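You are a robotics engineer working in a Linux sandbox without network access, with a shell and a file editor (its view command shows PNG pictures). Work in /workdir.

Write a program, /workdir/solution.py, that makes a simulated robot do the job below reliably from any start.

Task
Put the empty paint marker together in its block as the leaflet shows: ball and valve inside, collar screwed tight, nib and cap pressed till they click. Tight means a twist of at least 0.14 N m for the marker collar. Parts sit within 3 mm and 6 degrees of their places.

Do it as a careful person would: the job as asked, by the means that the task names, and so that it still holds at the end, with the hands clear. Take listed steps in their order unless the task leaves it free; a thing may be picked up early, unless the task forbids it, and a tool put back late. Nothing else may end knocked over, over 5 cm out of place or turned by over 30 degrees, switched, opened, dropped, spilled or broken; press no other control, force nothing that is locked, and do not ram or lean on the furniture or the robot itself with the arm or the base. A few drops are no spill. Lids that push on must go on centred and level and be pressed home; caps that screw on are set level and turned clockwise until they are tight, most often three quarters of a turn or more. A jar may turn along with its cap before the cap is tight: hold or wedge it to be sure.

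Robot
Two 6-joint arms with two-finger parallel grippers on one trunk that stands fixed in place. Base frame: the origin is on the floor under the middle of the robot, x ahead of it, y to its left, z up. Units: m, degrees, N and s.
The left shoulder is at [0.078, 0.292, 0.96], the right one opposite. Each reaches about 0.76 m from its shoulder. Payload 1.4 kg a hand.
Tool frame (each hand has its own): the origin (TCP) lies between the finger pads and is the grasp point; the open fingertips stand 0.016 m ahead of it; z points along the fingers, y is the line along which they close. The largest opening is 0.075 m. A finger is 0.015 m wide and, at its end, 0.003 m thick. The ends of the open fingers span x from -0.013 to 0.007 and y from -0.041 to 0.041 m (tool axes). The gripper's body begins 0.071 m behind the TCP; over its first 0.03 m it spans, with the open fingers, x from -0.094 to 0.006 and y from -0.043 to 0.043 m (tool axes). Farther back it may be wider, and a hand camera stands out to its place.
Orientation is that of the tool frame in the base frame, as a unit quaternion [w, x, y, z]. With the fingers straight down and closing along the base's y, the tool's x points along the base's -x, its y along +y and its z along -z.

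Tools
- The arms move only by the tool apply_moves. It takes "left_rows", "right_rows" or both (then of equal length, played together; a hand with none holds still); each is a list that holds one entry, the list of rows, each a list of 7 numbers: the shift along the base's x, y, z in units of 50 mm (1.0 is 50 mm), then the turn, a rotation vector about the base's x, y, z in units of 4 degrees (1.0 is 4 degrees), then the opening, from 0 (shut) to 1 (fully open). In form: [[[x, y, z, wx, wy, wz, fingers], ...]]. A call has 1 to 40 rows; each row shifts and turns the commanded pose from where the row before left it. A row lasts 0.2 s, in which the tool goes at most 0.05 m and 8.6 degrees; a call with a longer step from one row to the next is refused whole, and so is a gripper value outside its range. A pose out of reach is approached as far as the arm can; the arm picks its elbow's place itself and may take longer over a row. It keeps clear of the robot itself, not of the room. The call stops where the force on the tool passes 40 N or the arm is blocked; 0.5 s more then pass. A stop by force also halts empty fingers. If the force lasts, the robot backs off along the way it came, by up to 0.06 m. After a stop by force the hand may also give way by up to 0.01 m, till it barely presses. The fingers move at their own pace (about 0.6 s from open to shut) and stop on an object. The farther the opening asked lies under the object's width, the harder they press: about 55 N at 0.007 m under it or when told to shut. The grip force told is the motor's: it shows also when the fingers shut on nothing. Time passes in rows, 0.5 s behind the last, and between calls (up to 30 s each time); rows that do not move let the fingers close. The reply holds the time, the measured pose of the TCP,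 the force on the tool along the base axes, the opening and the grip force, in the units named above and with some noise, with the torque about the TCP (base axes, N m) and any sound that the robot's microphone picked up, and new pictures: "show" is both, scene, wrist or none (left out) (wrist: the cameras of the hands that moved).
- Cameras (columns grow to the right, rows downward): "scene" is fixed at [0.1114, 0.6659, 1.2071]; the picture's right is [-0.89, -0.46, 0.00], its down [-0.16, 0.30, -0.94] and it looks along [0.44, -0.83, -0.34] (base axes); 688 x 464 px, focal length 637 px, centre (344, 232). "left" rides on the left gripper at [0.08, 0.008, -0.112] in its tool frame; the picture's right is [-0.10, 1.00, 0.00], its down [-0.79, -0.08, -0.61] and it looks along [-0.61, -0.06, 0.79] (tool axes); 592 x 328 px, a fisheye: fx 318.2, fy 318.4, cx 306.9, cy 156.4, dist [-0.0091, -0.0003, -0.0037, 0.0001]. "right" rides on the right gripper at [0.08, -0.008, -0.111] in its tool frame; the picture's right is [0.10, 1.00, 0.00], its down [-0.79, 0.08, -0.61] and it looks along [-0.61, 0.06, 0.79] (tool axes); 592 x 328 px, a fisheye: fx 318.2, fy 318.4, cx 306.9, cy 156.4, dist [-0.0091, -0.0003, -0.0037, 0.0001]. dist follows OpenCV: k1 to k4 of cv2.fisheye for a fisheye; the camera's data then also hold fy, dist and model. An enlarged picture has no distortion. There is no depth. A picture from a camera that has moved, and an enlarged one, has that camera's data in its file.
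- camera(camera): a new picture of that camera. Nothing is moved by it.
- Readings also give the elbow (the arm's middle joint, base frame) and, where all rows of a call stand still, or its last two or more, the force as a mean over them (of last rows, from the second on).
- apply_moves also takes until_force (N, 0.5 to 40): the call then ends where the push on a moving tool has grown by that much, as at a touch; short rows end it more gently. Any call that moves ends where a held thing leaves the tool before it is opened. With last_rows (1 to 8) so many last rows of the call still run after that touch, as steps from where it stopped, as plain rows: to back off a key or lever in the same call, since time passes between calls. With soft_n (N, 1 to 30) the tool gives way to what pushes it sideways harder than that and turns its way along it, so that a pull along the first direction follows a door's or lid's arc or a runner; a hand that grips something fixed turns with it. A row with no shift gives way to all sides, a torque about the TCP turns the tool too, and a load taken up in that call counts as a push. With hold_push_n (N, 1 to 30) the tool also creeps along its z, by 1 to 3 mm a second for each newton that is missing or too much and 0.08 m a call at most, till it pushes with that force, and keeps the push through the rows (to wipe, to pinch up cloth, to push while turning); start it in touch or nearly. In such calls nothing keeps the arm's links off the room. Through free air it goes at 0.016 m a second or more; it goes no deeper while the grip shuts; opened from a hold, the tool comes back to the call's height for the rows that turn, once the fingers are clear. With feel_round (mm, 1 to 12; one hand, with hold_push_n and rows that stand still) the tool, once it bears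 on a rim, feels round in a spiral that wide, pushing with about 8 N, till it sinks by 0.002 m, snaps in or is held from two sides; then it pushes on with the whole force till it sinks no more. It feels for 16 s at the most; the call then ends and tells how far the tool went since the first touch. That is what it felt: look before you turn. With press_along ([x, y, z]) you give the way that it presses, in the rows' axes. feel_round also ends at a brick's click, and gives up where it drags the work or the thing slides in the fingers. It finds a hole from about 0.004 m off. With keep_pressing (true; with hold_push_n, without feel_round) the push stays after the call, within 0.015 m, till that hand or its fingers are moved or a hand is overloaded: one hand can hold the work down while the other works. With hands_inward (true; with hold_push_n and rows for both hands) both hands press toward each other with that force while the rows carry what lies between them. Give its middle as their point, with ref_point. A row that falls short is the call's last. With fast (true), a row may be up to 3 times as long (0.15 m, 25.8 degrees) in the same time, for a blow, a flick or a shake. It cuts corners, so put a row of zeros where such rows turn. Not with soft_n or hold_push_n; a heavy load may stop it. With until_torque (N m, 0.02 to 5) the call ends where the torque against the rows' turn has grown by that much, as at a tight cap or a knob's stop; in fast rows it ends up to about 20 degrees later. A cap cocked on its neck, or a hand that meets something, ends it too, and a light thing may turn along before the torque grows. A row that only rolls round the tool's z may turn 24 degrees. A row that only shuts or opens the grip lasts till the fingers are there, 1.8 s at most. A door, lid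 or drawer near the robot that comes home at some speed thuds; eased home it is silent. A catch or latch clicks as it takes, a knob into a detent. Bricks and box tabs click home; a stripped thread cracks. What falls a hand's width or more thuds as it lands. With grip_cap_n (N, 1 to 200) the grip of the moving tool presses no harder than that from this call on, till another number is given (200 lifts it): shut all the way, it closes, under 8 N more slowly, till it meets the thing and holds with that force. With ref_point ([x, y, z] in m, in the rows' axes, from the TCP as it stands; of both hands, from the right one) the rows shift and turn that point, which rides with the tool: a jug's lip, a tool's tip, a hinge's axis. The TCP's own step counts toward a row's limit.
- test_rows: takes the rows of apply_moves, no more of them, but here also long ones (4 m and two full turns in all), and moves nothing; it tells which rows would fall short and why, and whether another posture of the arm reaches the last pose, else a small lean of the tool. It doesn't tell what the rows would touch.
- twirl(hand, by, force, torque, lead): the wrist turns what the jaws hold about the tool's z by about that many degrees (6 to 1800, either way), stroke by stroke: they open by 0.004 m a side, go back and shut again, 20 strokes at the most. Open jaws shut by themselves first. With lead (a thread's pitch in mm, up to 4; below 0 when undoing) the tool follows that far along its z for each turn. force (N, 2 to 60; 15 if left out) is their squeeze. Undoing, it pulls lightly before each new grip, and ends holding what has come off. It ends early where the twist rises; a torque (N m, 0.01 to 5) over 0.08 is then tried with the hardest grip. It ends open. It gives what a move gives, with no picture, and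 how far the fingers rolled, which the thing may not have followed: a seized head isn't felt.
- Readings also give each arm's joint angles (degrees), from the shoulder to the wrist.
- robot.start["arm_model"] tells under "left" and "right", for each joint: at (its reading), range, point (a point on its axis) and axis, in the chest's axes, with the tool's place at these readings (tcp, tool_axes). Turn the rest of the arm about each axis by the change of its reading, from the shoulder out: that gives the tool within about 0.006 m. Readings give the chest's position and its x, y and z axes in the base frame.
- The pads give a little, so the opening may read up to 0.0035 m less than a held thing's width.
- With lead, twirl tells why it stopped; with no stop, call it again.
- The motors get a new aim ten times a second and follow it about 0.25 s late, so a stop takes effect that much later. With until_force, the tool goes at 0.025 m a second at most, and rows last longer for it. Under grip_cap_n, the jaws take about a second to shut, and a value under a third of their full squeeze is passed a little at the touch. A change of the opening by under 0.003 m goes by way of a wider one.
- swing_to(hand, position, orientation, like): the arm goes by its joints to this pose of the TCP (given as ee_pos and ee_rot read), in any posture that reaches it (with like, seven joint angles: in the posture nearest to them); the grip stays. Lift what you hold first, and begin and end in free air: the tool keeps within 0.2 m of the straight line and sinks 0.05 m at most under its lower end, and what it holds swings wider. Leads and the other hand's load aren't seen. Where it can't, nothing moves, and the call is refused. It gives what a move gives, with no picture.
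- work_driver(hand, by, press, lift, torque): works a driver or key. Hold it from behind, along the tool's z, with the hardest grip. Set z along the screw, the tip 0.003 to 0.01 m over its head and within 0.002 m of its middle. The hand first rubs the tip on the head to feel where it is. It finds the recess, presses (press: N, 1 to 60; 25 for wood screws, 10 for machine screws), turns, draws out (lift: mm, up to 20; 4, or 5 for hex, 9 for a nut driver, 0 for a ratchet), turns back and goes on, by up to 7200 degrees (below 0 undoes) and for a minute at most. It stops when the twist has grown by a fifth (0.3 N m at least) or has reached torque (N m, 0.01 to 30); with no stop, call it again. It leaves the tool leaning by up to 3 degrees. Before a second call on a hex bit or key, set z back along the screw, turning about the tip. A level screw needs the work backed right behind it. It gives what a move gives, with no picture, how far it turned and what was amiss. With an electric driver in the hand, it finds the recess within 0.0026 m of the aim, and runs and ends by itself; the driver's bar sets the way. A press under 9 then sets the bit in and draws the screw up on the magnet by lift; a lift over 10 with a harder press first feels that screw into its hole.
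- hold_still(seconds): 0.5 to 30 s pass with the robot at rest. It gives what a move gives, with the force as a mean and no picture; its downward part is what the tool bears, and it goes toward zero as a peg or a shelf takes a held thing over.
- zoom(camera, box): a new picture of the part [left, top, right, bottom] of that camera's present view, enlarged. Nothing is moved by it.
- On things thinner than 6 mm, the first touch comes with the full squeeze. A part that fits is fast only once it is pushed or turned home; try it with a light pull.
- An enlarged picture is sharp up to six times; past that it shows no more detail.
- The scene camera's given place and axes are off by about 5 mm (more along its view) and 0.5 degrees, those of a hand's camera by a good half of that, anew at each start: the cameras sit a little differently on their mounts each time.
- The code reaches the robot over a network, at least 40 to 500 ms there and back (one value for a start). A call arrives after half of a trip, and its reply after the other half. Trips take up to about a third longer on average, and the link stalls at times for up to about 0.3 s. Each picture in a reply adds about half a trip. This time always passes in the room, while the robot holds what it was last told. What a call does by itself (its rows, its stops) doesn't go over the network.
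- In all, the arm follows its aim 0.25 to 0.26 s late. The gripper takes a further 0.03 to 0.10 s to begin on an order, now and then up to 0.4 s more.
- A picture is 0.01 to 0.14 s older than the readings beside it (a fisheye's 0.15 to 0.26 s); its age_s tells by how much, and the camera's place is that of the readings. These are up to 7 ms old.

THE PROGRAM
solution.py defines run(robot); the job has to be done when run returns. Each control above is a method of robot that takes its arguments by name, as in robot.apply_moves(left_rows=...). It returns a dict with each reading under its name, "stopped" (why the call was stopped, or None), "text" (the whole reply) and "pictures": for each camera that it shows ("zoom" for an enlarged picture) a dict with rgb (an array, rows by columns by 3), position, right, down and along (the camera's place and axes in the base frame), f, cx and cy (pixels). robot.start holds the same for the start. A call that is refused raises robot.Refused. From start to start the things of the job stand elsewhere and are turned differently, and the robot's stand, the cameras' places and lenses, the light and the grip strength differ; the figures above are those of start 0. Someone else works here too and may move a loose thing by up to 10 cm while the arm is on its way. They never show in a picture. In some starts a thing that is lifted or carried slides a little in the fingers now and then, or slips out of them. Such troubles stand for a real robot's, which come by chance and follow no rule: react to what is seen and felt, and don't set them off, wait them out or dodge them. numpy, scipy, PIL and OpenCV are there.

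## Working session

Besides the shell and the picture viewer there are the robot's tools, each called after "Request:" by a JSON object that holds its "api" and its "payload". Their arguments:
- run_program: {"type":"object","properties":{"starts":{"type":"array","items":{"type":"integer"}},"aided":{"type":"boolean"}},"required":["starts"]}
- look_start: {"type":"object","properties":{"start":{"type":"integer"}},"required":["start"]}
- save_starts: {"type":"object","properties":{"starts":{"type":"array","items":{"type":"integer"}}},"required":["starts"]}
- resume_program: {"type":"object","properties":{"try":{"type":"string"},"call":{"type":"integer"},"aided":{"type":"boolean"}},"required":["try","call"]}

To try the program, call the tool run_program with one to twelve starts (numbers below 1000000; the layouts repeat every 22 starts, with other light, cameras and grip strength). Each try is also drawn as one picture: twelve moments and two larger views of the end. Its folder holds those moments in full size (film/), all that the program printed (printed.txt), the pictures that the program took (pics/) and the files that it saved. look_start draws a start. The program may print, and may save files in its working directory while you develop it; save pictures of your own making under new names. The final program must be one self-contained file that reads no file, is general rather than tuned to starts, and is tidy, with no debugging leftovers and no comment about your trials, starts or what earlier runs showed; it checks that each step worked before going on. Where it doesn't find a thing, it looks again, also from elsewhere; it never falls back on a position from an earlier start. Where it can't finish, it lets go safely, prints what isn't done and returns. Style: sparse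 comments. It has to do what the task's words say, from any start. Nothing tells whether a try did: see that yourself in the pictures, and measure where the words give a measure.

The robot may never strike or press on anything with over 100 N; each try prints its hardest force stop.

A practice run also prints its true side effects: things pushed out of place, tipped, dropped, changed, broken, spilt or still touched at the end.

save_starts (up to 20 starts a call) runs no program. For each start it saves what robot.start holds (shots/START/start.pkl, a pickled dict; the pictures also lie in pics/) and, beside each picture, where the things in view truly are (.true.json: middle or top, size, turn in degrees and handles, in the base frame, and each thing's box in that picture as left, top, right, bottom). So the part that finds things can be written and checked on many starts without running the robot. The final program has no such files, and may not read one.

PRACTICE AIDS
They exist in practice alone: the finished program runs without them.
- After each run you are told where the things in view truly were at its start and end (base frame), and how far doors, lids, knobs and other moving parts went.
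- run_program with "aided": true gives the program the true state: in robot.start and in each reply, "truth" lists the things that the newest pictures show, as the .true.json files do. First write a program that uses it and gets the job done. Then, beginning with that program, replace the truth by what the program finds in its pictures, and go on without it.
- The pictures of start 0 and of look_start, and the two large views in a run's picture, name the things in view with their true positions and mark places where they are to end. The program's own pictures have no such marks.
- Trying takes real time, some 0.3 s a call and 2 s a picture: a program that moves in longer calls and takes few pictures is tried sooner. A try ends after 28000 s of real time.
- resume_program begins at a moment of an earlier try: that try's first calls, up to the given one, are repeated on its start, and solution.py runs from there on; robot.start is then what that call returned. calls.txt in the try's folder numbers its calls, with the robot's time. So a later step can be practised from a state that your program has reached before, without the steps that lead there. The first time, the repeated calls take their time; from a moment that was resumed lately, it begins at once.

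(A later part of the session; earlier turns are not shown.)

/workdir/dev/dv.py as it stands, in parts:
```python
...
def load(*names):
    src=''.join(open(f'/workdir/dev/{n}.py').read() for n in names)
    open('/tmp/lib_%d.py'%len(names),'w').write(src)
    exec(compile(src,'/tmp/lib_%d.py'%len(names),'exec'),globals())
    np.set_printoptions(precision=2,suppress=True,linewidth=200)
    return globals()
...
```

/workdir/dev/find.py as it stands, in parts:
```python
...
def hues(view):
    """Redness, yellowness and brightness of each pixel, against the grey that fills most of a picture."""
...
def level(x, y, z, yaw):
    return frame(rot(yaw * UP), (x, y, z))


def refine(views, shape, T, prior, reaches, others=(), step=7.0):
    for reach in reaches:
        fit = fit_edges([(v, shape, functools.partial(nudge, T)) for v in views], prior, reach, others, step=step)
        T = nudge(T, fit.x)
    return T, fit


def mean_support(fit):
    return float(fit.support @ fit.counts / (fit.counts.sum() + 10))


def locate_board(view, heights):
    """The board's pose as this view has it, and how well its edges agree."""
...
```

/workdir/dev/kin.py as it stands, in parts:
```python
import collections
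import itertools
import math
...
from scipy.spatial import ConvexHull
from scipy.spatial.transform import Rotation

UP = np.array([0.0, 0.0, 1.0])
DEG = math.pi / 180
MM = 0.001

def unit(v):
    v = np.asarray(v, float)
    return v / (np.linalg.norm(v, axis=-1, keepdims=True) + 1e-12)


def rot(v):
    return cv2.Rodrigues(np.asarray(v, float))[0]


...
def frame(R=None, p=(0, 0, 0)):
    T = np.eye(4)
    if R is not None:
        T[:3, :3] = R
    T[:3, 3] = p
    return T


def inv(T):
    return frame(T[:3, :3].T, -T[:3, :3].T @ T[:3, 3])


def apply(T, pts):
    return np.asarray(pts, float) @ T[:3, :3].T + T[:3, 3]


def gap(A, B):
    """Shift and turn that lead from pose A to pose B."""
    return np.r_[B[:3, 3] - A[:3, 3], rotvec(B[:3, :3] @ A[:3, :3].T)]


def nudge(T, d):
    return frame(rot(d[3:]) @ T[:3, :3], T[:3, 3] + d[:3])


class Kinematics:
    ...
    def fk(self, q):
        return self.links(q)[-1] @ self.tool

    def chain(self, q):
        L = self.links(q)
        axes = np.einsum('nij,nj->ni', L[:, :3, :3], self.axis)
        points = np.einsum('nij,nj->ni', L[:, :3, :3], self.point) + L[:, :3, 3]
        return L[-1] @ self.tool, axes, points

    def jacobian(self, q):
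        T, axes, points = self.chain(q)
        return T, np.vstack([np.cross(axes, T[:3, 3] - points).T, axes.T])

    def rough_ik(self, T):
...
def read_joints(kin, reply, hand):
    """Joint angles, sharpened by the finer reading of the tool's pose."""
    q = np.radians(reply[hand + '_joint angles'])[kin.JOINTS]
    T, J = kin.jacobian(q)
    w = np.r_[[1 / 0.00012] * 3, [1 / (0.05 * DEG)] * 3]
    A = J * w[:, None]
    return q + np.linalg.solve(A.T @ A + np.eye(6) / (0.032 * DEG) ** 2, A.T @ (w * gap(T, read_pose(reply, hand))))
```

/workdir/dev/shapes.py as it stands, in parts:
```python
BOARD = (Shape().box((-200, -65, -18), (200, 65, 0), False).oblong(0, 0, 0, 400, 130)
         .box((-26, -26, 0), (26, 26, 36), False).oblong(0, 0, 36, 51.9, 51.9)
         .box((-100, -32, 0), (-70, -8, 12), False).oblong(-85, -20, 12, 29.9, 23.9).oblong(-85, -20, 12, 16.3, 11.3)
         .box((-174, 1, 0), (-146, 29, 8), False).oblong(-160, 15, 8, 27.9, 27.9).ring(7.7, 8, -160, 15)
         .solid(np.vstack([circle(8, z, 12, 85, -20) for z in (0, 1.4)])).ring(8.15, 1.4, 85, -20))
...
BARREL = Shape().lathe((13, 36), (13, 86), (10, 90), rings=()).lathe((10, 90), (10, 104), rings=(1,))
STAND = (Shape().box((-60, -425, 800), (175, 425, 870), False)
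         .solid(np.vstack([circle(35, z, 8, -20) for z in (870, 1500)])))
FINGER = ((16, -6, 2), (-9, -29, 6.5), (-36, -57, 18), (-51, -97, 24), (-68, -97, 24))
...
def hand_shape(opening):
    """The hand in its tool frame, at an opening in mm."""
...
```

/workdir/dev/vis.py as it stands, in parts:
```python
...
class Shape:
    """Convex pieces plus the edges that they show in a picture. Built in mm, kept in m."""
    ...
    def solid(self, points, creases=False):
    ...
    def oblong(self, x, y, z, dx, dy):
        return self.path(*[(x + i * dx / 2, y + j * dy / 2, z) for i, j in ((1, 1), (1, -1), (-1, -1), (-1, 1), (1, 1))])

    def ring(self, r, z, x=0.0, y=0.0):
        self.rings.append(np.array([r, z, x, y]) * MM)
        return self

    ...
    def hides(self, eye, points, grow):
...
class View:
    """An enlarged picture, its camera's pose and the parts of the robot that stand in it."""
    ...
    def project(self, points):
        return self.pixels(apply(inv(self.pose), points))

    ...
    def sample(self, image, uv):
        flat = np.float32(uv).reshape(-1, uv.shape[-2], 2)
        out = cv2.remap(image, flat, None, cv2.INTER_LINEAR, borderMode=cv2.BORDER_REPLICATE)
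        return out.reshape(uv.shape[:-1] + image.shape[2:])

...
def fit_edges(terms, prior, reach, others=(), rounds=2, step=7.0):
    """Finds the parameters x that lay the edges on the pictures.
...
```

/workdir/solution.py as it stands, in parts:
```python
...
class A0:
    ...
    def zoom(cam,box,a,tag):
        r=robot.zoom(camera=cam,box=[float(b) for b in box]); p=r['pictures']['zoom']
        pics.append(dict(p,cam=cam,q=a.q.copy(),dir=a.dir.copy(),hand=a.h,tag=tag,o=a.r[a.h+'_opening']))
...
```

View /workdir/dev/m1.png

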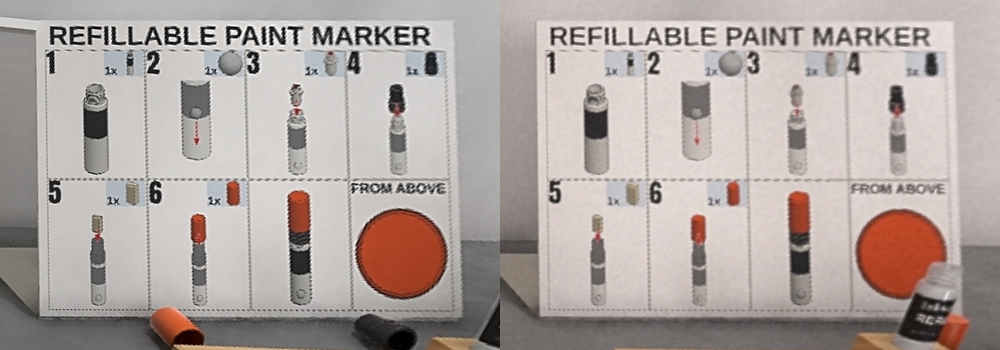

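```bash
cd /workdir; cat >> dev/shapes.py <<'E'


def leaflet_shape():
    """The stand in the frame of its printed face, with the sheet's edges and rules."""
    foot = np.array([(x, y, z) for x in (-210, 210) for y, z in ((0, 0), (139.4, 262.2), (146, 262), (193, 0))])
    shape = Shape().solid(foot @ LEAN[:3, :3]).oblong(0, 148.5, 0, 420, 297).ring(45, 0, *DISC[:2] / MM)
    for x in (-101, 0, 101):
        shape.path((x, 9, 0), (x, 268, 0))
    return shape.path((-202, 138, 0), (202, 138, 0))


LEAN = frame(rot([62 * DEG, 0, 0]), (0, 0, 0.003))
DISC = np.array([0.152, 0.064, 0.0])
LEAFLET = leaflet_shape()
E
cat >> dev/find.py <<'E'


def locate_leaflet(view, table, others):
    red, yellow, bright = hues(view)
    orange = (red > 0.4) & (red > yellow)
    paper = np.float32(bright * (np.abs(yellow) < 0.12)) / 255
    across = np.linspace(-0.2, 0.2, 25)
    face = np.array([(x, y, 0) for x in across for y in (0.015, 0.04, 0.135, 0.2)])
    before = np.array([(x, y, 0) for x in across for y in (-0.015, -0.035)])
    _, _, stats, middles = cv2.connectedComponentsWithStats(np.uint8(orange))
    best = None, 0.0
    for i in 1 + np.argsort(-stats[1:, cv2.CC_STAT_AREA])[:3]:
        ray = view.pose[:3, :3] @ np.r_[(middles[i] - view.centre) / view.f, 1]
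        disc = view.pose[:3, 3] + ray * (table + apply(LEAN, DISC)[2] - view.pose[2, 3]) / min(ray[2], -0.05)
        guesses = []
        for yaw in np.arange(0, 360, 3) * DEG:
            T = level(0, 0, 0, yaw) @ LEAN
            T[:3, 3] += disc - apply(T, DISC)
            if T[:3, 2] @ (view.pose[:3, 3] - disc) > 0:
                on, off = (view.sample(paper, view.project(apply(T, p))).mean() for p in (face, before))
                guesses.append((on - off, yaw, T))
        for _, _, T in sorted(guesses)[-5:]:
            T, fit = refine([view], LEAFLET, T, [0.02, 0.02, 0.001, 0.003, 0.003, 0.08], (0.02, 0.008), others)
            if mean_support(fit) > best[1] and fit.counts[0] > 60:
                best = T, mean_support(fit)
    return best
E
cat > dev/arm.py <<'E'


# ---------------------------------------------------------------- one arm

def camera_pose(picture):
    u, _, vt = np.linalg.svd(np.array([picture['right'], picture['down'], picture['along']]).T)
    return frame(u @ vt, picture['position'])


@functools.lru_cache(maxsize=None)
def hand_spheres(opening):
    """Spheres (x, y, z, r) that cover the hand, at an opening in mm."""
    z, heel, thick = np.array(FINGER, float)[::-1].T
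    rows = []
    for h in (16, 12, 8, 3, -3, -9, -17, -26, -36, -44, -51, -66):
        back, t = np.interp(h, z, heel), np.interp(h, z, thick)
        for x in np.linspace(6, back, int((6 - back) / (4 if h > 0 else 9)) + 1):
            rows += [(x, side * (opening / 2 + y), h, 0) for side in (-1, 1) for y in (0, t)]
    rows += [(x, y, -78, 12) for x in (-84, -64, -44, -24, -4) for y in (-34, -12, 12, 34)]
    rows += [(-44, 0, h, 35) for h in (-105, -140, -175)] + [(x, 0, -122, 14) for x in (5, 30, 55)]
    return np.array(rows + [(88, y, -122, 19) for y in (-8, 8)]) * MM


class Arm:
    """Moves one arm past its joints' friction and keeps a model of where its hand truly is."""

    PLAY = np.array([[0.42, 1.2, 0.8, 0.95, 0.78, 0.72], [0.42, 1.25, 1.3, 0.85, 0.78, 0.72]]) * DEG
    SCATTER = np.array([0.06, 0.14, 0.16, 0.13, 0.08, 0.08]) * DEG
    BIAS = np.r_[np.array([1.5, 1.0, 1.0, 2.5, 2.0, 2.5]) * DEG, [0.003] * 3, [0.5 * DEG] * 3, [0.012] * 3,
                 0.02, 0.02, 0.05, 0.05]

    def __init__(self, robot, name):
        start = robot.start
        self.robot, self.name = robot, name
        self.kin = Kinematics(start['arm_model'][name], np.round(start['chest position'], 3))
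        self.heard = []
        self.read(start)
        self.command, self.aim = self.kin.fk(self.q), self.q
        self.jaw = self.opening
        self.play = self.PLAY.copy()
        self.mount = inv(self.command) @ camera_pose(start['pictures'][name])
        self.bias, self.doubt = np.zeros(len(self.BIAS)), np.diag(self.BIAS ** 2)
        self.checked_at = self.q
        self.load = None

    def read(self, reply):
        self.q = read_joints(self.kin, reply, self.name)
        self.opening, self.squeeze = reply[self.name + '_opening'], reply[self.name + '_finger_force']
        self.force = np.array(reply.get(self.name + '_mean force', reply[self.name + '_force']))
        self.torque = np.array(reply[self.name + '_torque'])
        self.reply = reply

    def pose(self, q=None, bias=None):
        q, b = self.q if q is None else q, self.bias if bias is None else bias
        sag = np.r_[0, b[15:], 0] * (self.kin.jacobian(q)[1][2] + [0, 0.42, 0.28, 0.06, 0, 0])
        return frame(None, b[12:15]) @ self.kin.fk(q + b[:6] + sag) @ nudge(np.eye(4), b[6:12])

    def reach(self, T, margin=4 * DEG):
        """Rough joint readings for a true pose, or None if it is out of reach."""
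        b = self.bias
        q = self.kin.rough_ik(frame(None, -b[12:15]) @ T @ inv(nudge(np.eye(4), b[6:12])))
        if q is None:
            return None
        q = q - b[:6]
        return q if self.slack(q) > margin else None

    def slack(self, q):
        """How far a posture is from the joints' ends, a straight elbow and a folded wrist."""
        kin = self.kin
        return min((q - kin.low).min(), (kin.high - q).min(), (q[2] + kin.bend - 8 * DEG) / 3,
                   (math.pi / 2 - abs(q[4] - math.pi / 2)) / 3)

    def joints(self, T, q):
        for _ in range(4):
            J = self.kin.jacobian(q + self.bias[:6])[1]
            q = q + np.linalg.solve(J.T @ J + 1e-5 * np.eye(6), J.T @ gap(self.pose(q), T))
        return np.clip(q, self.kin.low + DEG, self.kin.high - DEG)

    def spheres(self, q, opening, load=None):
        T, _, p = self.kin.chain(q + self.bias[:6])
        wrist = apply(T, self.kin.wrist)
        links = np.vstack([np.linspace(p[1], p[2], 5)[1:], np.linspace(p[2], p[3], 6)[1:],
                           wrist + 0.06 * unit(p[4] - wrist)]) + self.bias[12:15]
        T = frame(None, self.bias[12:15]) @ T @ nudge(np.eye(4), self.bias[6:12])
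        hand = hand_spheres(round(opening / MM))
        if load:
            hand = np.vstack([hand, np.pad(apply(load[1], load[0].points), ((0, 0), (0, 1)))])
        return np.vstack([np.c_[links, np.full(len(links), 0.047)], np.c_[apply(T, hand[:, :3]), hand[:, 3]]])

    def camera_model(self):
        """The camera's pose, how it depends on the biases, and its covariance."""
        C = self.pose() @ self.mount
        H = np.stack([gap(C, self.pose(None, self.bias + d) @ self.mount) / 1e-4
                      for d in np.eye(len(self.bias)) * 1e-4], 1)
        drift = min(np.linalg.norm(self.q - self.checked_at), 0.7)
        self.doubt[:6, :6] += np.eye(6) * drift * (0.06 * DEG) ** 2
        self.checked_at = self.q
        J = H[:, :6]
        return C, H, H @ self.doubt @ H.T + J @ J.T * (0.04 * DEG) ** 2 + np.diag([1e-8] * 6)

    def correct(self, H, S, shift, info):
        gain = self.doubt @ H.T @ np.linalg.inv(S)
        self.bias = self.bias + gain @ shift
        self.doubt = self.doubt - gain @ (S - np.linalg.inv(np.linalg.inv(S) + info)) @ gain.T

    def send(self, aims, **options):
        """Plays joint aims, one to a row. Returns why the call was stopped, if it was."""
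        rows = []
        for q in aims:
            T = self.kin.fk(np.clip(q, self.kin.low + 0.3 * DEG, self.kin.high - 0.3 * DEG))
            d = gap(self.command, T)
            n = int(max(np.linalg.norm(d[:3]) / 0.045, np.linalg.norm(d[3:]) / (8 * DEG))) + 1
            rows += [[*(d[:3] / 0.05 / n), *(d[3:] / (4 * DEG) / n), float(np.clip(self.jaw / FULL, 0, 1))]] * n
            self.command = T
        self.aim = aims[-1]
        for i in range(0, len(rows), 40):
            reply = self.robot.apply_moves(**{self.name + '_rows': [rows[i:i + 40]]}, **options)
            self.read(reply)
            trace('sent', self, reply)
            if reply['stopped']:
                self.command, self.aim = self.kin.fk(self.q), self.q
                return reply['stopped']
        return None

    def lead(self, way):
        return np.sign(way) * np.where(way > 0, *self.play)

    def follow(self, path, **options):
        """Runs along joint waypoints, leading each joint by its dead band, then lets the joints rest."""
        start, aims, way = self.q, [], np.zeros(6)
        for before, q in zip([start] + path, path):
            way = np.where(np.abs(q - before) > 0.02 * DEG, np.sign(q - before), way)
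            aims.append(q + self.lead(way))
        stopped = self.send(aims + aims[-1:] * 2 + path[-1:], **options)
        if not stopped:
            short = (path[-1] - self.q) * way
            moved = np.abs(self.q - start) > 0.15 * DEG
            change = np.where(moved, 0.6 * short, np.maximum(short, 0) * 0.9)
            for j in np.flatnonzero(way * (np.abs(short) < 1.5 * DEG)):
                self.play[int(way[j] < 0), j] += change[j]
                self.play[int(way[j] > 0), j] -= 0.25 * change[j]
            self.play = np.clip(self.play, self.PLAY - 1.3 * DEG, self.PLAY + 1.0 * DEG)
        return stopped

    def line(self, T, pace=0.008):
        """Joint waypoints of a straight move to a true pose."""
        start = self.pose()
        d = gap(start, T)
        n = int(max(np.linalg.norm(d[:3]) / pace, np.linalg.norm(d[3:]) / (pace * 8))) + 1
        path = [self.q]
        for t in np.linspace(0, 1, n + 1)[1:]:
            path.append(self.joints(nudge(start, d * t), path[-1]))
        return path[1:]

    def glide(self, T, pace=0.008):
        return self.follow(self.line(T, pace))

    def settle(self, T, point=(0, 0, 0), across=0.0005, height=0.001, turn=1.0 * DEG, tries=7):
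        """Brings a point of the hand to its place, each time with as few joints as will do."""
        weight = 1 / np.array([across, across, height, turn, turn, turn])
        tip = frame(None, point)
        for attempt in range(tries + 1):
            now = self.pose()
            error = gap(now @ tip, T @ tip) * weight
            size = max(np.linalg.norm(error[:2]), abs(error[2]), np.linalg.norm(error[3:]))
            if size < 1 or attempt == tries:
                break
            J = self.kin.jacobian(self.q + self.bias[:6])[1]
            J[:3] += np.cross(J[3:].T, now[:3, :3] @ tip[:3, 3]).T
            J *= weight[:, None]
            options = []
            for used in itertools.product((0.0, 1.0), repeat=6):
                A = J * used
                dq = np.linalg.solve(A.T @ A + np.eye(6) / (5 * DEG) ** 2, A.T @ error)
                cost = ((A @ dq - error) ** 2).sum() + ((A * self.SCATTER) ** 2).sum() + dq @ dq / (5 * DEG) ** 2
                options.append((cost, used, dq))
            if self.follow([self.q + min(options[1:])[2]]):
                break
        trace('settled', self, attempt, error / weight)
        return size

    def grip(self, opening, force=None):
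        self.jaw = opening
        self.send([self.aim] * 2, **({} if force is None else {'grip_cap_n': force}))
E
cat > dev/bench.py <<'E'


# ---------------------------------------------------------------- the bench: looking and moving about

class Trouble(Exception):
    """A step did not work out."""


def tool_axes(azimuth, tilt):
    """Fingers down, then raised by tilt toward the azimuth, the camera underneath."""
    return rot(azimuth * UP) @ rot([0, math.pi - tilt, 0])


def bearing(v):
    return math.atan2(v[1], v[0])


def wrap(angle, period=2 * math.pi):
    return (angle + period / 2) % period - period / 2


class Bench:
    def __init__(self, robot):
        self.robot = robot
        self.arms = [Arm(robot, 'left'), Arm(robot, 'right')]
        self.scene = camera_pose(robot.start['pictures']['scene'])
        self.board = self.barrel = self.leaflet = self.table = None
        self.places = {}

    def other(self, arm):
        return self.arms[arm is self.arms[0]]

    def bodies(self, without=()):
        fixed = [(BOARD, self.board), (BARREL, self.barrel), (LEAFLET, self.leaflet)]
        loose = [(part.shape, T) for part, T in self.places.items() if part not in without]
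        return [(shape, T) for shape, T in fixed + loose if T is not None and shape not in without]

    def obstacles(self, arm, without=(), floor=True, partner=True):
        """A function that tells how far an arm's spheres stay from everything."""
        solids = []
        for shape, T in self.bodies(without) + [(STAND, np.eye(4))]:
            berth = {STAND: 0.012, LEAFLET: 0.002}.get(shape, 0.0)
            for k, (points, planes) in enumerate(zip(shape.pieces, shape.planes)):
                if floor or k or shape is not BOARD:
                    points, normals = apply(T, points), planes[:, :3] @ T[:3, :3].T
                    solids.append((points.min(0), points.max(0), normals.T, planes[:, 3] - normals @ T[:3, 3], berth))
        low, high = (np.array([s[i] for s in solids]) for i in (0, 1))
        mate = self.other(arm)
        theirs = mate.spheres(mate.q, mate.opening, mate.load)
        theirs = theirs[(theirs[:, 3] > 0) | (np.arange(len(theirs)) % 7 == 0)]

        def clearance(spheres):
            p, r = spheres[:, :3], spheres[:, 3]
            least = min(0.04, (p[:, 2] - r).min() - self.table) if floor else 0.04
            boxes = np.maximum(low - p[:, None], p[:, None] - high).max(-1) - r[:, None]
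            for (_, _, normals, offsets, berth), box in zip(solids, boxes.T):
                near = box < least + berth
                if near.any():
                    inner = (p[near] @ normals + offsets).max(1) - r[near]
                    least = min(least, np.maximum(inner, box[near]).min() - berth)
            if partner:
                least = min(least, (cdist(p, theirs[:, :3]) - r[:, None] - theirs[:, 3]).min() - 0.02)
            return least
        return clearance

    def route(self, arm, goal, opening):
        clearance = self.obstacles(arm)

        def room(q):
            return clearance(arm.spheres(q, opening, arm.load))

        def free(a, b):
            ends = [min(room(q), 0.02) for q in (a, b)]
            length = np.abs(a - b).max() + 1e-6
            return all(room(a + (b - a) * t) > min(0.02, ends[0] + 0.05 * length * t, ends[1] + 0.05 * length * (1 - t))
                       - 0.002 for t in np.linspace(0, 1, int(length / (2.5 * DEG)) + 3)[1:-1])

        def raised(q):
            T, out = arm.pose(q), [q]
            for lift, back in ((0.04, 0), (0.08, 0.03), (0.14, 0.03), (0.2, 0.06)):
                out.append(arm.reach(frame(None, lift * UP - back * T[:3, 2]) @ T))
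            out += [q - np.array([0, a, b, 0, 0, 0]) * DEG for a, b in ((12, 0), (25, 0), (40, -15))]
            return [p for p in out if p is q or p is not None and room(p) > 0.015 and free(q, p)]

        if free(arm.q, goal):
            return [goal]
        pairs = list(itertools.product(raised(arm.q), raised(goal)))
        home = np.array([0, 5, 80, 70, 90, 0]) * DEG
        routes = [[arm.q, a, b, goal] for a, b in pairs] + [[arm.q, a, home, b, goal] for a, b in pairs]
        for way in sorted(routes, key=lambda w: np.abs(np.diff(w, axis=0)).max(1).sum()):
            if all(free(a, b) for a, b in zip(way[1:-2], way[2:-1])):
                return way[1:]
        return None

    def travel(self, arm, goal, opening=None):
        opening = arm.opening if opening is None or arm.load else opening
        way = self.route(arm, goal, max(opening, arm.opening))
        if way is None:
            raise Trouble(f'no clear way for the {arm.name} arm')
        if not arm.load:
            arm.jaw = opening
        path = []
        for a, b in zip([arm.q] + way, way):
            span = max(np.abs(b - a).max() / (5 * DEG), math.dist(arm.pose(a)[:3, 3], arm.pose(b)[:3, 3]) / 0.022)
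            if span > 0.01:
                path += [a + (b - a) * (1 - math.cos(t)) / 2 for t in np.linspace(0, math.pi, int(span) + 3)[1:]]
        stopped = arm.follow(path) if path else None
        if stopped:
            raise Trouble(f'the {arm.name} arm was stopped: {stopped}')

    def park(self, arm):
        self.travel(arm, np.array([-8, 5, 80, 70, 90, 0]) * DEG)

    def vantages(self, arm, target, distance, pitch, azimuth=None, opening=0.0, without=()):
        """Postures from which a hand's camera sees a point past its fingertips, the best first."""
        radial = bearing(target - arm.kin.point[0])
        wanted = radial if azimuth is None else azimuth
        options = []
        for turn, p, d in itertools.product(np.arange(-120, 121, 15) * DEG, np.arange(15, 86, 10) * DEG,
                                            (distance, distance + 0.04, distance + 0.09)):
            R = tool_axes(radial + turn, p - AIM)
            T = frame(R, target - R @ (arm.mount[:3, 3] + d * np.array([-math.sin(AIM), 0, math.cos(AIM)])))
            q = arm.reach(T, 5 * DEG)
            if q is not None:
                cost = (wrap(radial + turn - wanted) / 0.7) ** 2 + ((p - pitch) / 0.35) ** 2 + (d - distance) / 0.06
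                options.append((cost, len(options), q, T))
        clearance, bodies = self.obstacles(arm), self.bodies(without) + [(STAND, np.eye(4))]
        spots = target + np.vstack([np.eye(3), -np.eye(3)[:2]]) * 0.012
        scored = []
        for cost, i, q, T in sorted(options)[:60]:
            if clearance(arm.spheres(q, opening)) > 0.02:
                eye = apply(T, arm.mount[:3, 3])
                hidden = np.any([s.hides(apply(inv(P), eye), apply(inv(P), spots), -0.001) for s, P in bodies], 0)
                scored.append((cost + 8 * hidden.mean(), i, q))
        return [q for _, _, q in sorted(scored)]

    def go_look(self, arm, target, distance, pitch, azimuth=None, opening=0.0, without=()):
        for q in self.vantages(arm, target, distance, pitch, azimuth, opening, without)[:4]:
            if self.route(arm, q, max(opening, arm.opening)):
                self.travel(arm, q, opening)
                return True
        return False

    def screens(self, own):
        out = [(STAND, np.eye(4), 0.01)]
        for arm in self.arms:
            out.append((hand_shape(round(arm.opening / MM)), arm.pose(), 0.0012 if arm is own else 0.002))
            if arm is not own:
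                links = arm.spheres(arm.q, 0.0)
                shape = Shape()
                for ends in ((0, 3), (3, 8), (8, 9), (-1, -2), (-3, -5)):
                    shape.solid(np.vstack([links[i, :3] + links[i, 3] * BEADS for i in ends]) / MM)
                out.append((shape, np.eye(4), 0.0))
        return out

    def picture(self, arm, target=None, size=0.05):
        """An enlarged picture round a point, by a hand's camera or (arm None) the scene camera."""
        name, C = (arm.name, arm.pose() @ arm.mount) if arm else ('scene', self.scene)
        lens = self.robot.start['pictures'][name]
        limit = np.array(lens['rgb'].shape[1::-1], float)
        middle, half = limit / 2, limit[1] / 2
        if target is not None:
            local = apply(inv(C), target)
            off = math.hypot(*local[:2]) + 1e-9
            spread = math.atan2(off, local[2]) / off if arm else 1 / local[2]
            middle = np.array([lens['cx'], lens['cy']]) + lens['f'] * spread * local[:2]
            half = np.clip(lens['f'] * math.atan(size / np.linalg.norm(local)), limit[0] / 14, half)
        middle = np.clip(middle, half, limit - half)
        reply = self.robot.zoom(camera=name, box=[float(b) for b in (*(middle - half), *(middle + half))])
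        return View(reply['pictures']['zoom'], C, self.screens(arm))

    def register(self, arm, view, reach=0.004):
        """Fits a picture's camera pose to the board, and learns the arm's true pose from it."""
        C, H, S = arm.camera_model() if arm else (self.scene, None, self.scene_doubt)
        view.pose = C
        fit = fit_edges([(view, BOARD, lambda x: C @ inv(nudge(C, x)) @ self.board)], S, reach, self.bodies())
        trace('registered', arm, view, fit)
        if fit.counts[0] < 15 or fit.support[0] < 0.5:
            return False
        view.pose = nudge(C, fit.x)
        if arm:
            arm.correct(H, S, fit.x, fit.info)
        else:
            self.scene = view.pose
            self.scene_doubt = np.linalg.inv(np.linalg.inv(S) + fit.info) + np.eye(6) * 1e-8
        return True

    def anchor(self, arm, view):
        """Registers a picture whose pose is only roughly known."""
        seen, support = locate_board(view, self.board[2, 3] + np.arange(-0.03, 0.031, 0.015))
        if support < 0.6:
            return False
        true = self.board @ inv(seen) @ view.pose
        for _ in range(2):
            C, H, S = arm.camera_model()
            arm.correct(H, S, gap(C, true), np.zeros((6, 6)))
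        return self.register(arm, view)

    def look(self, arm, target=None, size=0.05):
        view = self.picture(arm, target, size)
        view.known = self.register(arm, view)
        return view

    def set_board(self, seen):
        self.board = level(*seen[:3, 3], bearing(seen[:3, 0]))
        self.barrel, self.table = self.board.copy(), seen[2, 3] - 0.018
E
sed -i 's/^import itertools/import functools\nimport itertools/; s/^from scipy.spatial.transform/from scipy.spatial.distance import cdist\nfrom scipy.spatial.transform/; s/^MM = 0.001/MM = 0.001\nFULL = 0.075\nAIM = 21 * DEG/' dev/kin.py
echo "BEADS = unit([p for p in itertools.product((-1, 0, 1), repeat=3) if np.abs(p).sum() in (1, 3)]) * 1.1" >> dev/shapes.py
cat > dev/e3.py <<'E'

import pickle,time
np.set_printoptions(precision=2,suppress=True,linewidth=200)
LOG=open('log.txt','w')
def say(*a): print(*a,file=LOG,flush=True)
def trace(kind,*a):
    if kind=='sent' and a[1]['stopped']: say(a[1]['text'])
    if kind=='registered': say('reg',a[0] and a[0].name,a[2].support,a[2].counts,a[2].x*1000)
    if kind=='settled': say('settled',a[1],a[2]*1000)
class Blob:
    def __init__(s,t): s.shape=Shape().box((-20,-20,-20),(20,20,25))
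def run(robot):
    TR={t['name']:t for t in robot.start['truth']}
    b=Bench(robot); out=[]
    def keep(tag,v): out.append(dict(tag=tag,rgb=v.rgb,f=v.f,cx=v.centre[0]+.5,cy=v.centre[1]+.5,pose=v.pose.copy(),screens=[(s.__dict__,v.pose@T,g) for s,T,g in v.screens],o=[a.opening for a in b.arms],mount=[a.mount for a in b.arms]))
    v=View(robot.start['pictures']['scene'],b.scene,b.screens(None))
    seen,sup=locate_board(v,np.arange(0.68,0.85,0.02)); b.set_board(seen)
    b.scene=v.pose=b.board@inv(seen)@b.scene; b.scene_doubt=np.diag([.01]*3+[.01]*3)**2; b.register(None,v)
    b.leaflet,s2=locate_leaflet(v,b.table,b.bodies()); say('board',sup,'leaflet',s2,apply(b.leaflet@inv(LEAN),[0,.0965,0])*1000,bearing(b.leaflet[:3,0])/DEG,TR.get('paint marker leaflet'))
    c=b.board[:3,3]
    for a in b.arms: b.park(a)
    for x in (-.13,.13): keep('survey',b.look(None,apply(b.board,[x,0,0]),0.13))
    for a in b.arms:
        say(b.go_look(a,c,0.42,35*DEG)); v=b.picture(a); say('anchor',b.anchor(a,v)); keep('survey',v)
        for x in (-.13,.13):
            b.go_look(a,apply(b.board,[x,-.02,0]),0.34,30*DEG); v=b.picture(a); b.register(a,v,0.012) or b.anchor(a,v); keep('survey',v)
        if CLOSE:
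          for o in (0.075,0.055,0.03,0.01):
            a.grip(o); keep('fingers '+a.name,b.picture(a,apply(a.pose(),[-.01,0,0]),0.06))
          for n,t in TR.items():
            if 'board' in n or 'leaflet' in n: continue
            B=TR['marker filling board']; X=apply(b.board@inv(level(*B['centre'][:2],.758,B['yaw']*DEG)),t['centre'])+(0.025*UP if 'barrel' in n else 0)
            if 'barrel' not in n: b.places[Blob(t)]=frame(None,X)
            t['X']=X
          for n,t in TR.items():
            if 'X' in t:
              for pitch in (30,65):
                if b.go_look(a,t['X'],0.2,pitch*DEG,without=list(b.places)+[BARREL]):
                    a.settle(nudge(a.pose(),np.array([.002,-.002,.003,0,0,0])))
                    b.look(a); keep('close '+n,b.look(a,t['X'],0.04))
        b.park(a)
    for a in b.arms: say(a.bias*1000)
    pickle.dump(dict(views=out,TR=TR,board=b.board,leaflet=b.leaflet,bias=[a.bias for a in b.arms]),open('log.pkl','wb'))
E
(cat dev/{kin,vis,shapes,find,arm,bench,e3}.py; echo CLOSE=True) > solution.py
```

```text
(no output)
```

Request:
{"api": "run_program", "payload": {"starts": [0,9,17,12], "aided": true}}

```text
start 0: the program ran to its end; ended at 351 s after 251 calls; force stops 0; side effects: none; picture: runs/008_start0/film.png
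truly, at the start (base frame, m): mixing ball middle [0.538, 0.167, 0.763], turned -108.0 degrees; marker valve middle [0.582, 0.169, 0.775], turned 52.0 degrees; marker collar middle [0.481, 0.163, 0.762], turned 114.0 degrees; felt nib middle [0.498, 0.032, 0.775], turned -74.0 degrees; jumbo marker cap middle [0.53, -0.098, 0.782], turned -72.0 degrees; empty marker barrel middle [0.56, 0.04, 0.81], turned -90.0 degrees; marker filling board middle [0.56, 0.04, 0.767], turned -90.0 degrees
truly, at the end (base frame, m): mixing ball middle [0.538, 0.167, 0.763], turned -108.0 degrees; marker valve middle [0.582, 0.169, 0.775], turned 52.0 degrees; marker collar middle [0.481, 0.163, 0.762], turned 114.0 degrees; felt nib middle [0.498, 0.032, 0.775], turned -74.0 degrees; jumbo marker cap middle [0.53, -0.098, 0.782], turned -72.0 degrees; empty marker barrel middle [0.56, 0.04, 0.81], turned -90.0 degrees

start 9: the program ran to its end; ended at 397 s after 229 calls; force stops 0; side effects: none; picture: runs/008_start9/film.png
truly, at the start (base frame, m): mixing ball middle [0.575, -0.012, 0.763], turned -111.0 degrees; marker valve middle [0.485, -0.148, 0.748], turned -161.0 degrees; marker collar middle [0.426, 0.084, 0.753], turned -126.0 degrees; felt nib middle [0.355, -0.02, 0.757], turned 90.0 degrees; jumbo marker cap middle [0.231, -0.113, 0.754], turned 40.0 degrees; empty marker barrel middle [0.424, -0.085, 0.81], turned -135.0 degrees; marker filling board middle [0.424, -0.085, 0.767], turned -135.0 degrees; paint marker leaflet middle [0.572, -0.354, 0.873], turned -132.0 degrees
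truly, at the end (base frame, m): mixing ball middle [0.575, -0.012, 0.763], turned -111.0 degrees; marker valve middle [0.485, -0.148, 0.748], turned -161.0 degrees; marker collar middle [0.426, 0.084, 0.753], turned -126.0 degrees; felt nib middle [0.355, -0.02, 0.757], turned 90.0 degrees; jumbo marker cap middle [0.231, -0.113, 0.754], turned 40.0 degrees; paint marker leaflet middle [0.572, -0.354, 0.873], turned -132.0 degrees; empty marker barrel middle [0.424, -0.085, 0.81], turned -135.0 degrees; marker filling board middle [0.424, -0.085, 0.767], turned -135.0 degrees

start 17: the program ran to its end; ended at 353 s after 241 calls; force stops 0; side effects: none; picture: runs/008_start17/film.png
truly, at the start (base frame, m): mixing ball middle [0.463, -0.151, 0.763], turned -123.0 degrees; marker valve middle [0.466, 0.036, 0.775], turned 27.0 degrees; marker collar middle [0.458, -0.094, 0.78], turned -164.0 degrees; felt nib middle [0.5, -0.002, 0.775], turned 168.0 degrees; jumbo marker cap middle [0.54, -0.128, 0.782], turned -92.0 degrees; empty marker barrel middle [0.51, 0.04, 0.81], turned -90.0 degrees; marker filling board middle [0.51, 0.04, 0.767], turned -90.0 degrees
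truly, at the end (base frame, m): mixing ball middle [0.463, -0.151, 0.763], turned -123.0 degrees; marker valve middle [0.466, 0.036, 0.775], turned 27.0 degrees; marker collar middle [0.458, -0.094, 0.78], turned -164.0 degrees; felt nib middle [0.5, -0.002, 0.775], turned 168.0 degrees; jumbo marker cap middle [0.54, -0.128, 0.782], turned -92.0 degrees; empty marker barrel middle [0.51, 0.04, 0.81], turned -90.0 degrees

start 12: the program ran to its end; ended at 449 s after 237 calls; force stops 0; side effects: none; picture: runs/008_start12/film.png
truly, at the start (base frame, m): mixing ball middle [0.503, 0.025, 0.763], turned -13.0 degrees; marker valve middle [0.443, 0.045, 0.757], turned 122.0 degrees; marker collar middle [0.348, 0.009, 0.753], turned 58.0 degrees; felt nib middle [0.325, -0.01, 0.745], turned 110.0 degrees; jumbo marker cap middle [0.414, -0.142, 0.782], turned -153.0 degrees; empty marker barrel middle [0.424, -0.085, 0.81], turned -135.0 degrees; marker filling board middle [0.424, -0.085, 0.767], turned -135.0 degrees; paint marker leaflet middle [0.628, -0.257, 0.873], turned -133.0 degrees
truly, at the end (base frame, m): mixing ball middle [0.503, 0.025, 0.763], turned -13.0 degrees; marker valve middle [0.443, 0.045, 0.757], turned 122.0 degrees; marker collar middle [0.348, 0.009, 0.753], turned 58.0 degrees; felt nib middle [0.325, -0.01, 0.745], turned 110.0 degrees; jumbo marker cap middle [0.414, -0.142, 0.782], turned -153.0 degrees; paint marker leaflet middle [0.628, -0.257, 0.873], turned -133.0 degrees; empty marker barrel middle [0.424, -0.085, 0.81], turned -135.0 degrees; marker filling board middle [0.424, -0.085, 0.767], turned -135.0 degrees
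```

```bash
cd /workdir; for d in runs/008*; do echo $d; grep -v '^reg\|^settled' $d/log.txt | cut -c1-200; done; grep '^reg' runs/008_start0/log.txt | head -16; cat runs/008*/log.txt | grep '^settled' | awk '{print $2}' | sort | uniq -c
```

```text
runs/008_start0
board 0.866839816576269 leaflet 0.7772415410646808 [790.97 -55.62 734.64] -80.93098526580135 None
True
anchor True
True
anchor True
[ -0.32   1.07   0.12   9.66   2.11 -43.04   0.78  -0.15  -5.63  -0.01  -5.65   2.3    6.14 -16.81   0.62 -39.94  10.23 -58.68  25.05]
[-11.05  10.25 -13.57  57.88   8.24  17.74   4.38  -2.68  -8.5    4.91  -3.77   1.56  11.01 -12.3   -2.88 -16.     9.57 -44.3    5.  ]
runs/008_start12
board 0.8513621524158961 leaflet 0.41144024142323404 [ 598.19 -216.37  747.89] -115.4314051229473 {'name': 'paint marker leaflet', 'centre': [0.628, -0.257, 0.873], 'size': [0.42, 0.193, 0.265], 'yaw'
True
anchor True
True
anchor True
[  7.34  -0.04   2.67  13.75  28.03 -19.54   5.82  -0.53  -4.65   4.18   5.11   1.16  -1.73   2.36   3.33 -24.99   8.29  -4.86  -0.58]
[ -8.95   3.75  -1.81 -22.92  -1.92   6.48  -1.15   1.47  -0.94 -11.17  -0.72  -2.56 -11.61   2.82   7.57 -22.83   9.05 -30.27 -17.31]
runs/008_start17
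board 0.8040928033792767 leaflet 0.7942050759146594 [702.08 -15.25 738.69] -89.82397715573511 None
True
anchor True
True
anchor True
[ -3.79   5.37 -12.06   3.67   0.54 -24.95   4.51   0.26  -1.44   9.72   0.42   0.74   2.06  -1.49  -3.1  -16.72  -3.43 -86.73 -35.83]
[ -6.29  -1.97  -4.77  38.21  -3.18  20.76   4.13  -0.92   3.28   9.39   2.72   1.55   8.87  -0.09  -7.16 -30.02  -1.5  -34.14 -11.92]
runs/008_start9
board 0.8650322575443145 leaflet 0.7629276942505349 [ 571.13 -354.26  735.4 ] -131.82798379388714 {'name': 'paint marker leaflet', 'centre': [0.572, -0.354, 0.873], 'size': [0.42, 0.193, 0.265], 'yaw'
True
anchor True
True
anchor True
[-11.92   2.4    6.08  39.97 -26.99  -5.05  -0.97  -0.61  -3.68   8.58   7.04   1.29   7.86   7.51  -2.75  -5.82 -17.18  15.26  31.87]
[  39.96   25.1  -202.46  241.06   59.28   25.82   19.59  -21.55   37.75  -38.64    8.14    6.62    4.62   10.15   -2.85  -19.87  121.76 1060.95  -40.84]
reg None [0.92] [168.] [0.05 0.18 0.75 0.35 0.68 0.01]
reg None [0.9] [306.] [-1.32  0.23 -0.96  0.12 -2.6  -0.02]
reg None [0.87] [247.] [-0.32  0.01 -0.05  0.03 -0.3   0.17]
reg left [0.94] [222.] [-0.    0.   -0.01 -0.01 -0.02 -0.01]
reg left [0.91] [248.] [-1.04 -0.86  1.61 -6.59 -1.25 -0.8 ]
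reg left [0.9] [130.] [-0.42  0.44 -2.83  6.45  4.74 -1.04]
reg left [0.93] [208.] [ 0.83  0.41  0.72 -2.09 -1.52  2.37]
reg left [0.81] [126.] [ 0.39 -0.03  0.59 -0.07  1.39  1.34]
reg left [0.91] [204.] [-0.74  0.52  1.2  -3.47 -2.39 -3.45]
reg left [0.77] [116.] [-0.23 -0.15  0.38 -0.43 -0.7   0.38]
reg left [0.92] [169.] [-0.26 -0.55 -0.01 -0.03 -1.54 -0.37]
reg left [0.72] [104.] [ 0.1  -0.13 -0.27 -2.28 -1.19  1.11]
reg left [0.9] [176.] [-0.05 -0.13  0.39 -0.38 -1.21 -0.04]
reg left [0.67] [98.] [ 0.35 -0.06 -0.09 -1.23 -1.14  0.28]
reg left [0.94] [166.] [ 0.17  0.83 -1.22  5.52  3.73  2.64]
reg left [0.91] [8.] [ 0.01 -0.03  0.01  0.09 -0.09 -0.4 ]
      2 1
      9 2
      9 3
      5 4
      7 5
      6 6
     57 7
```

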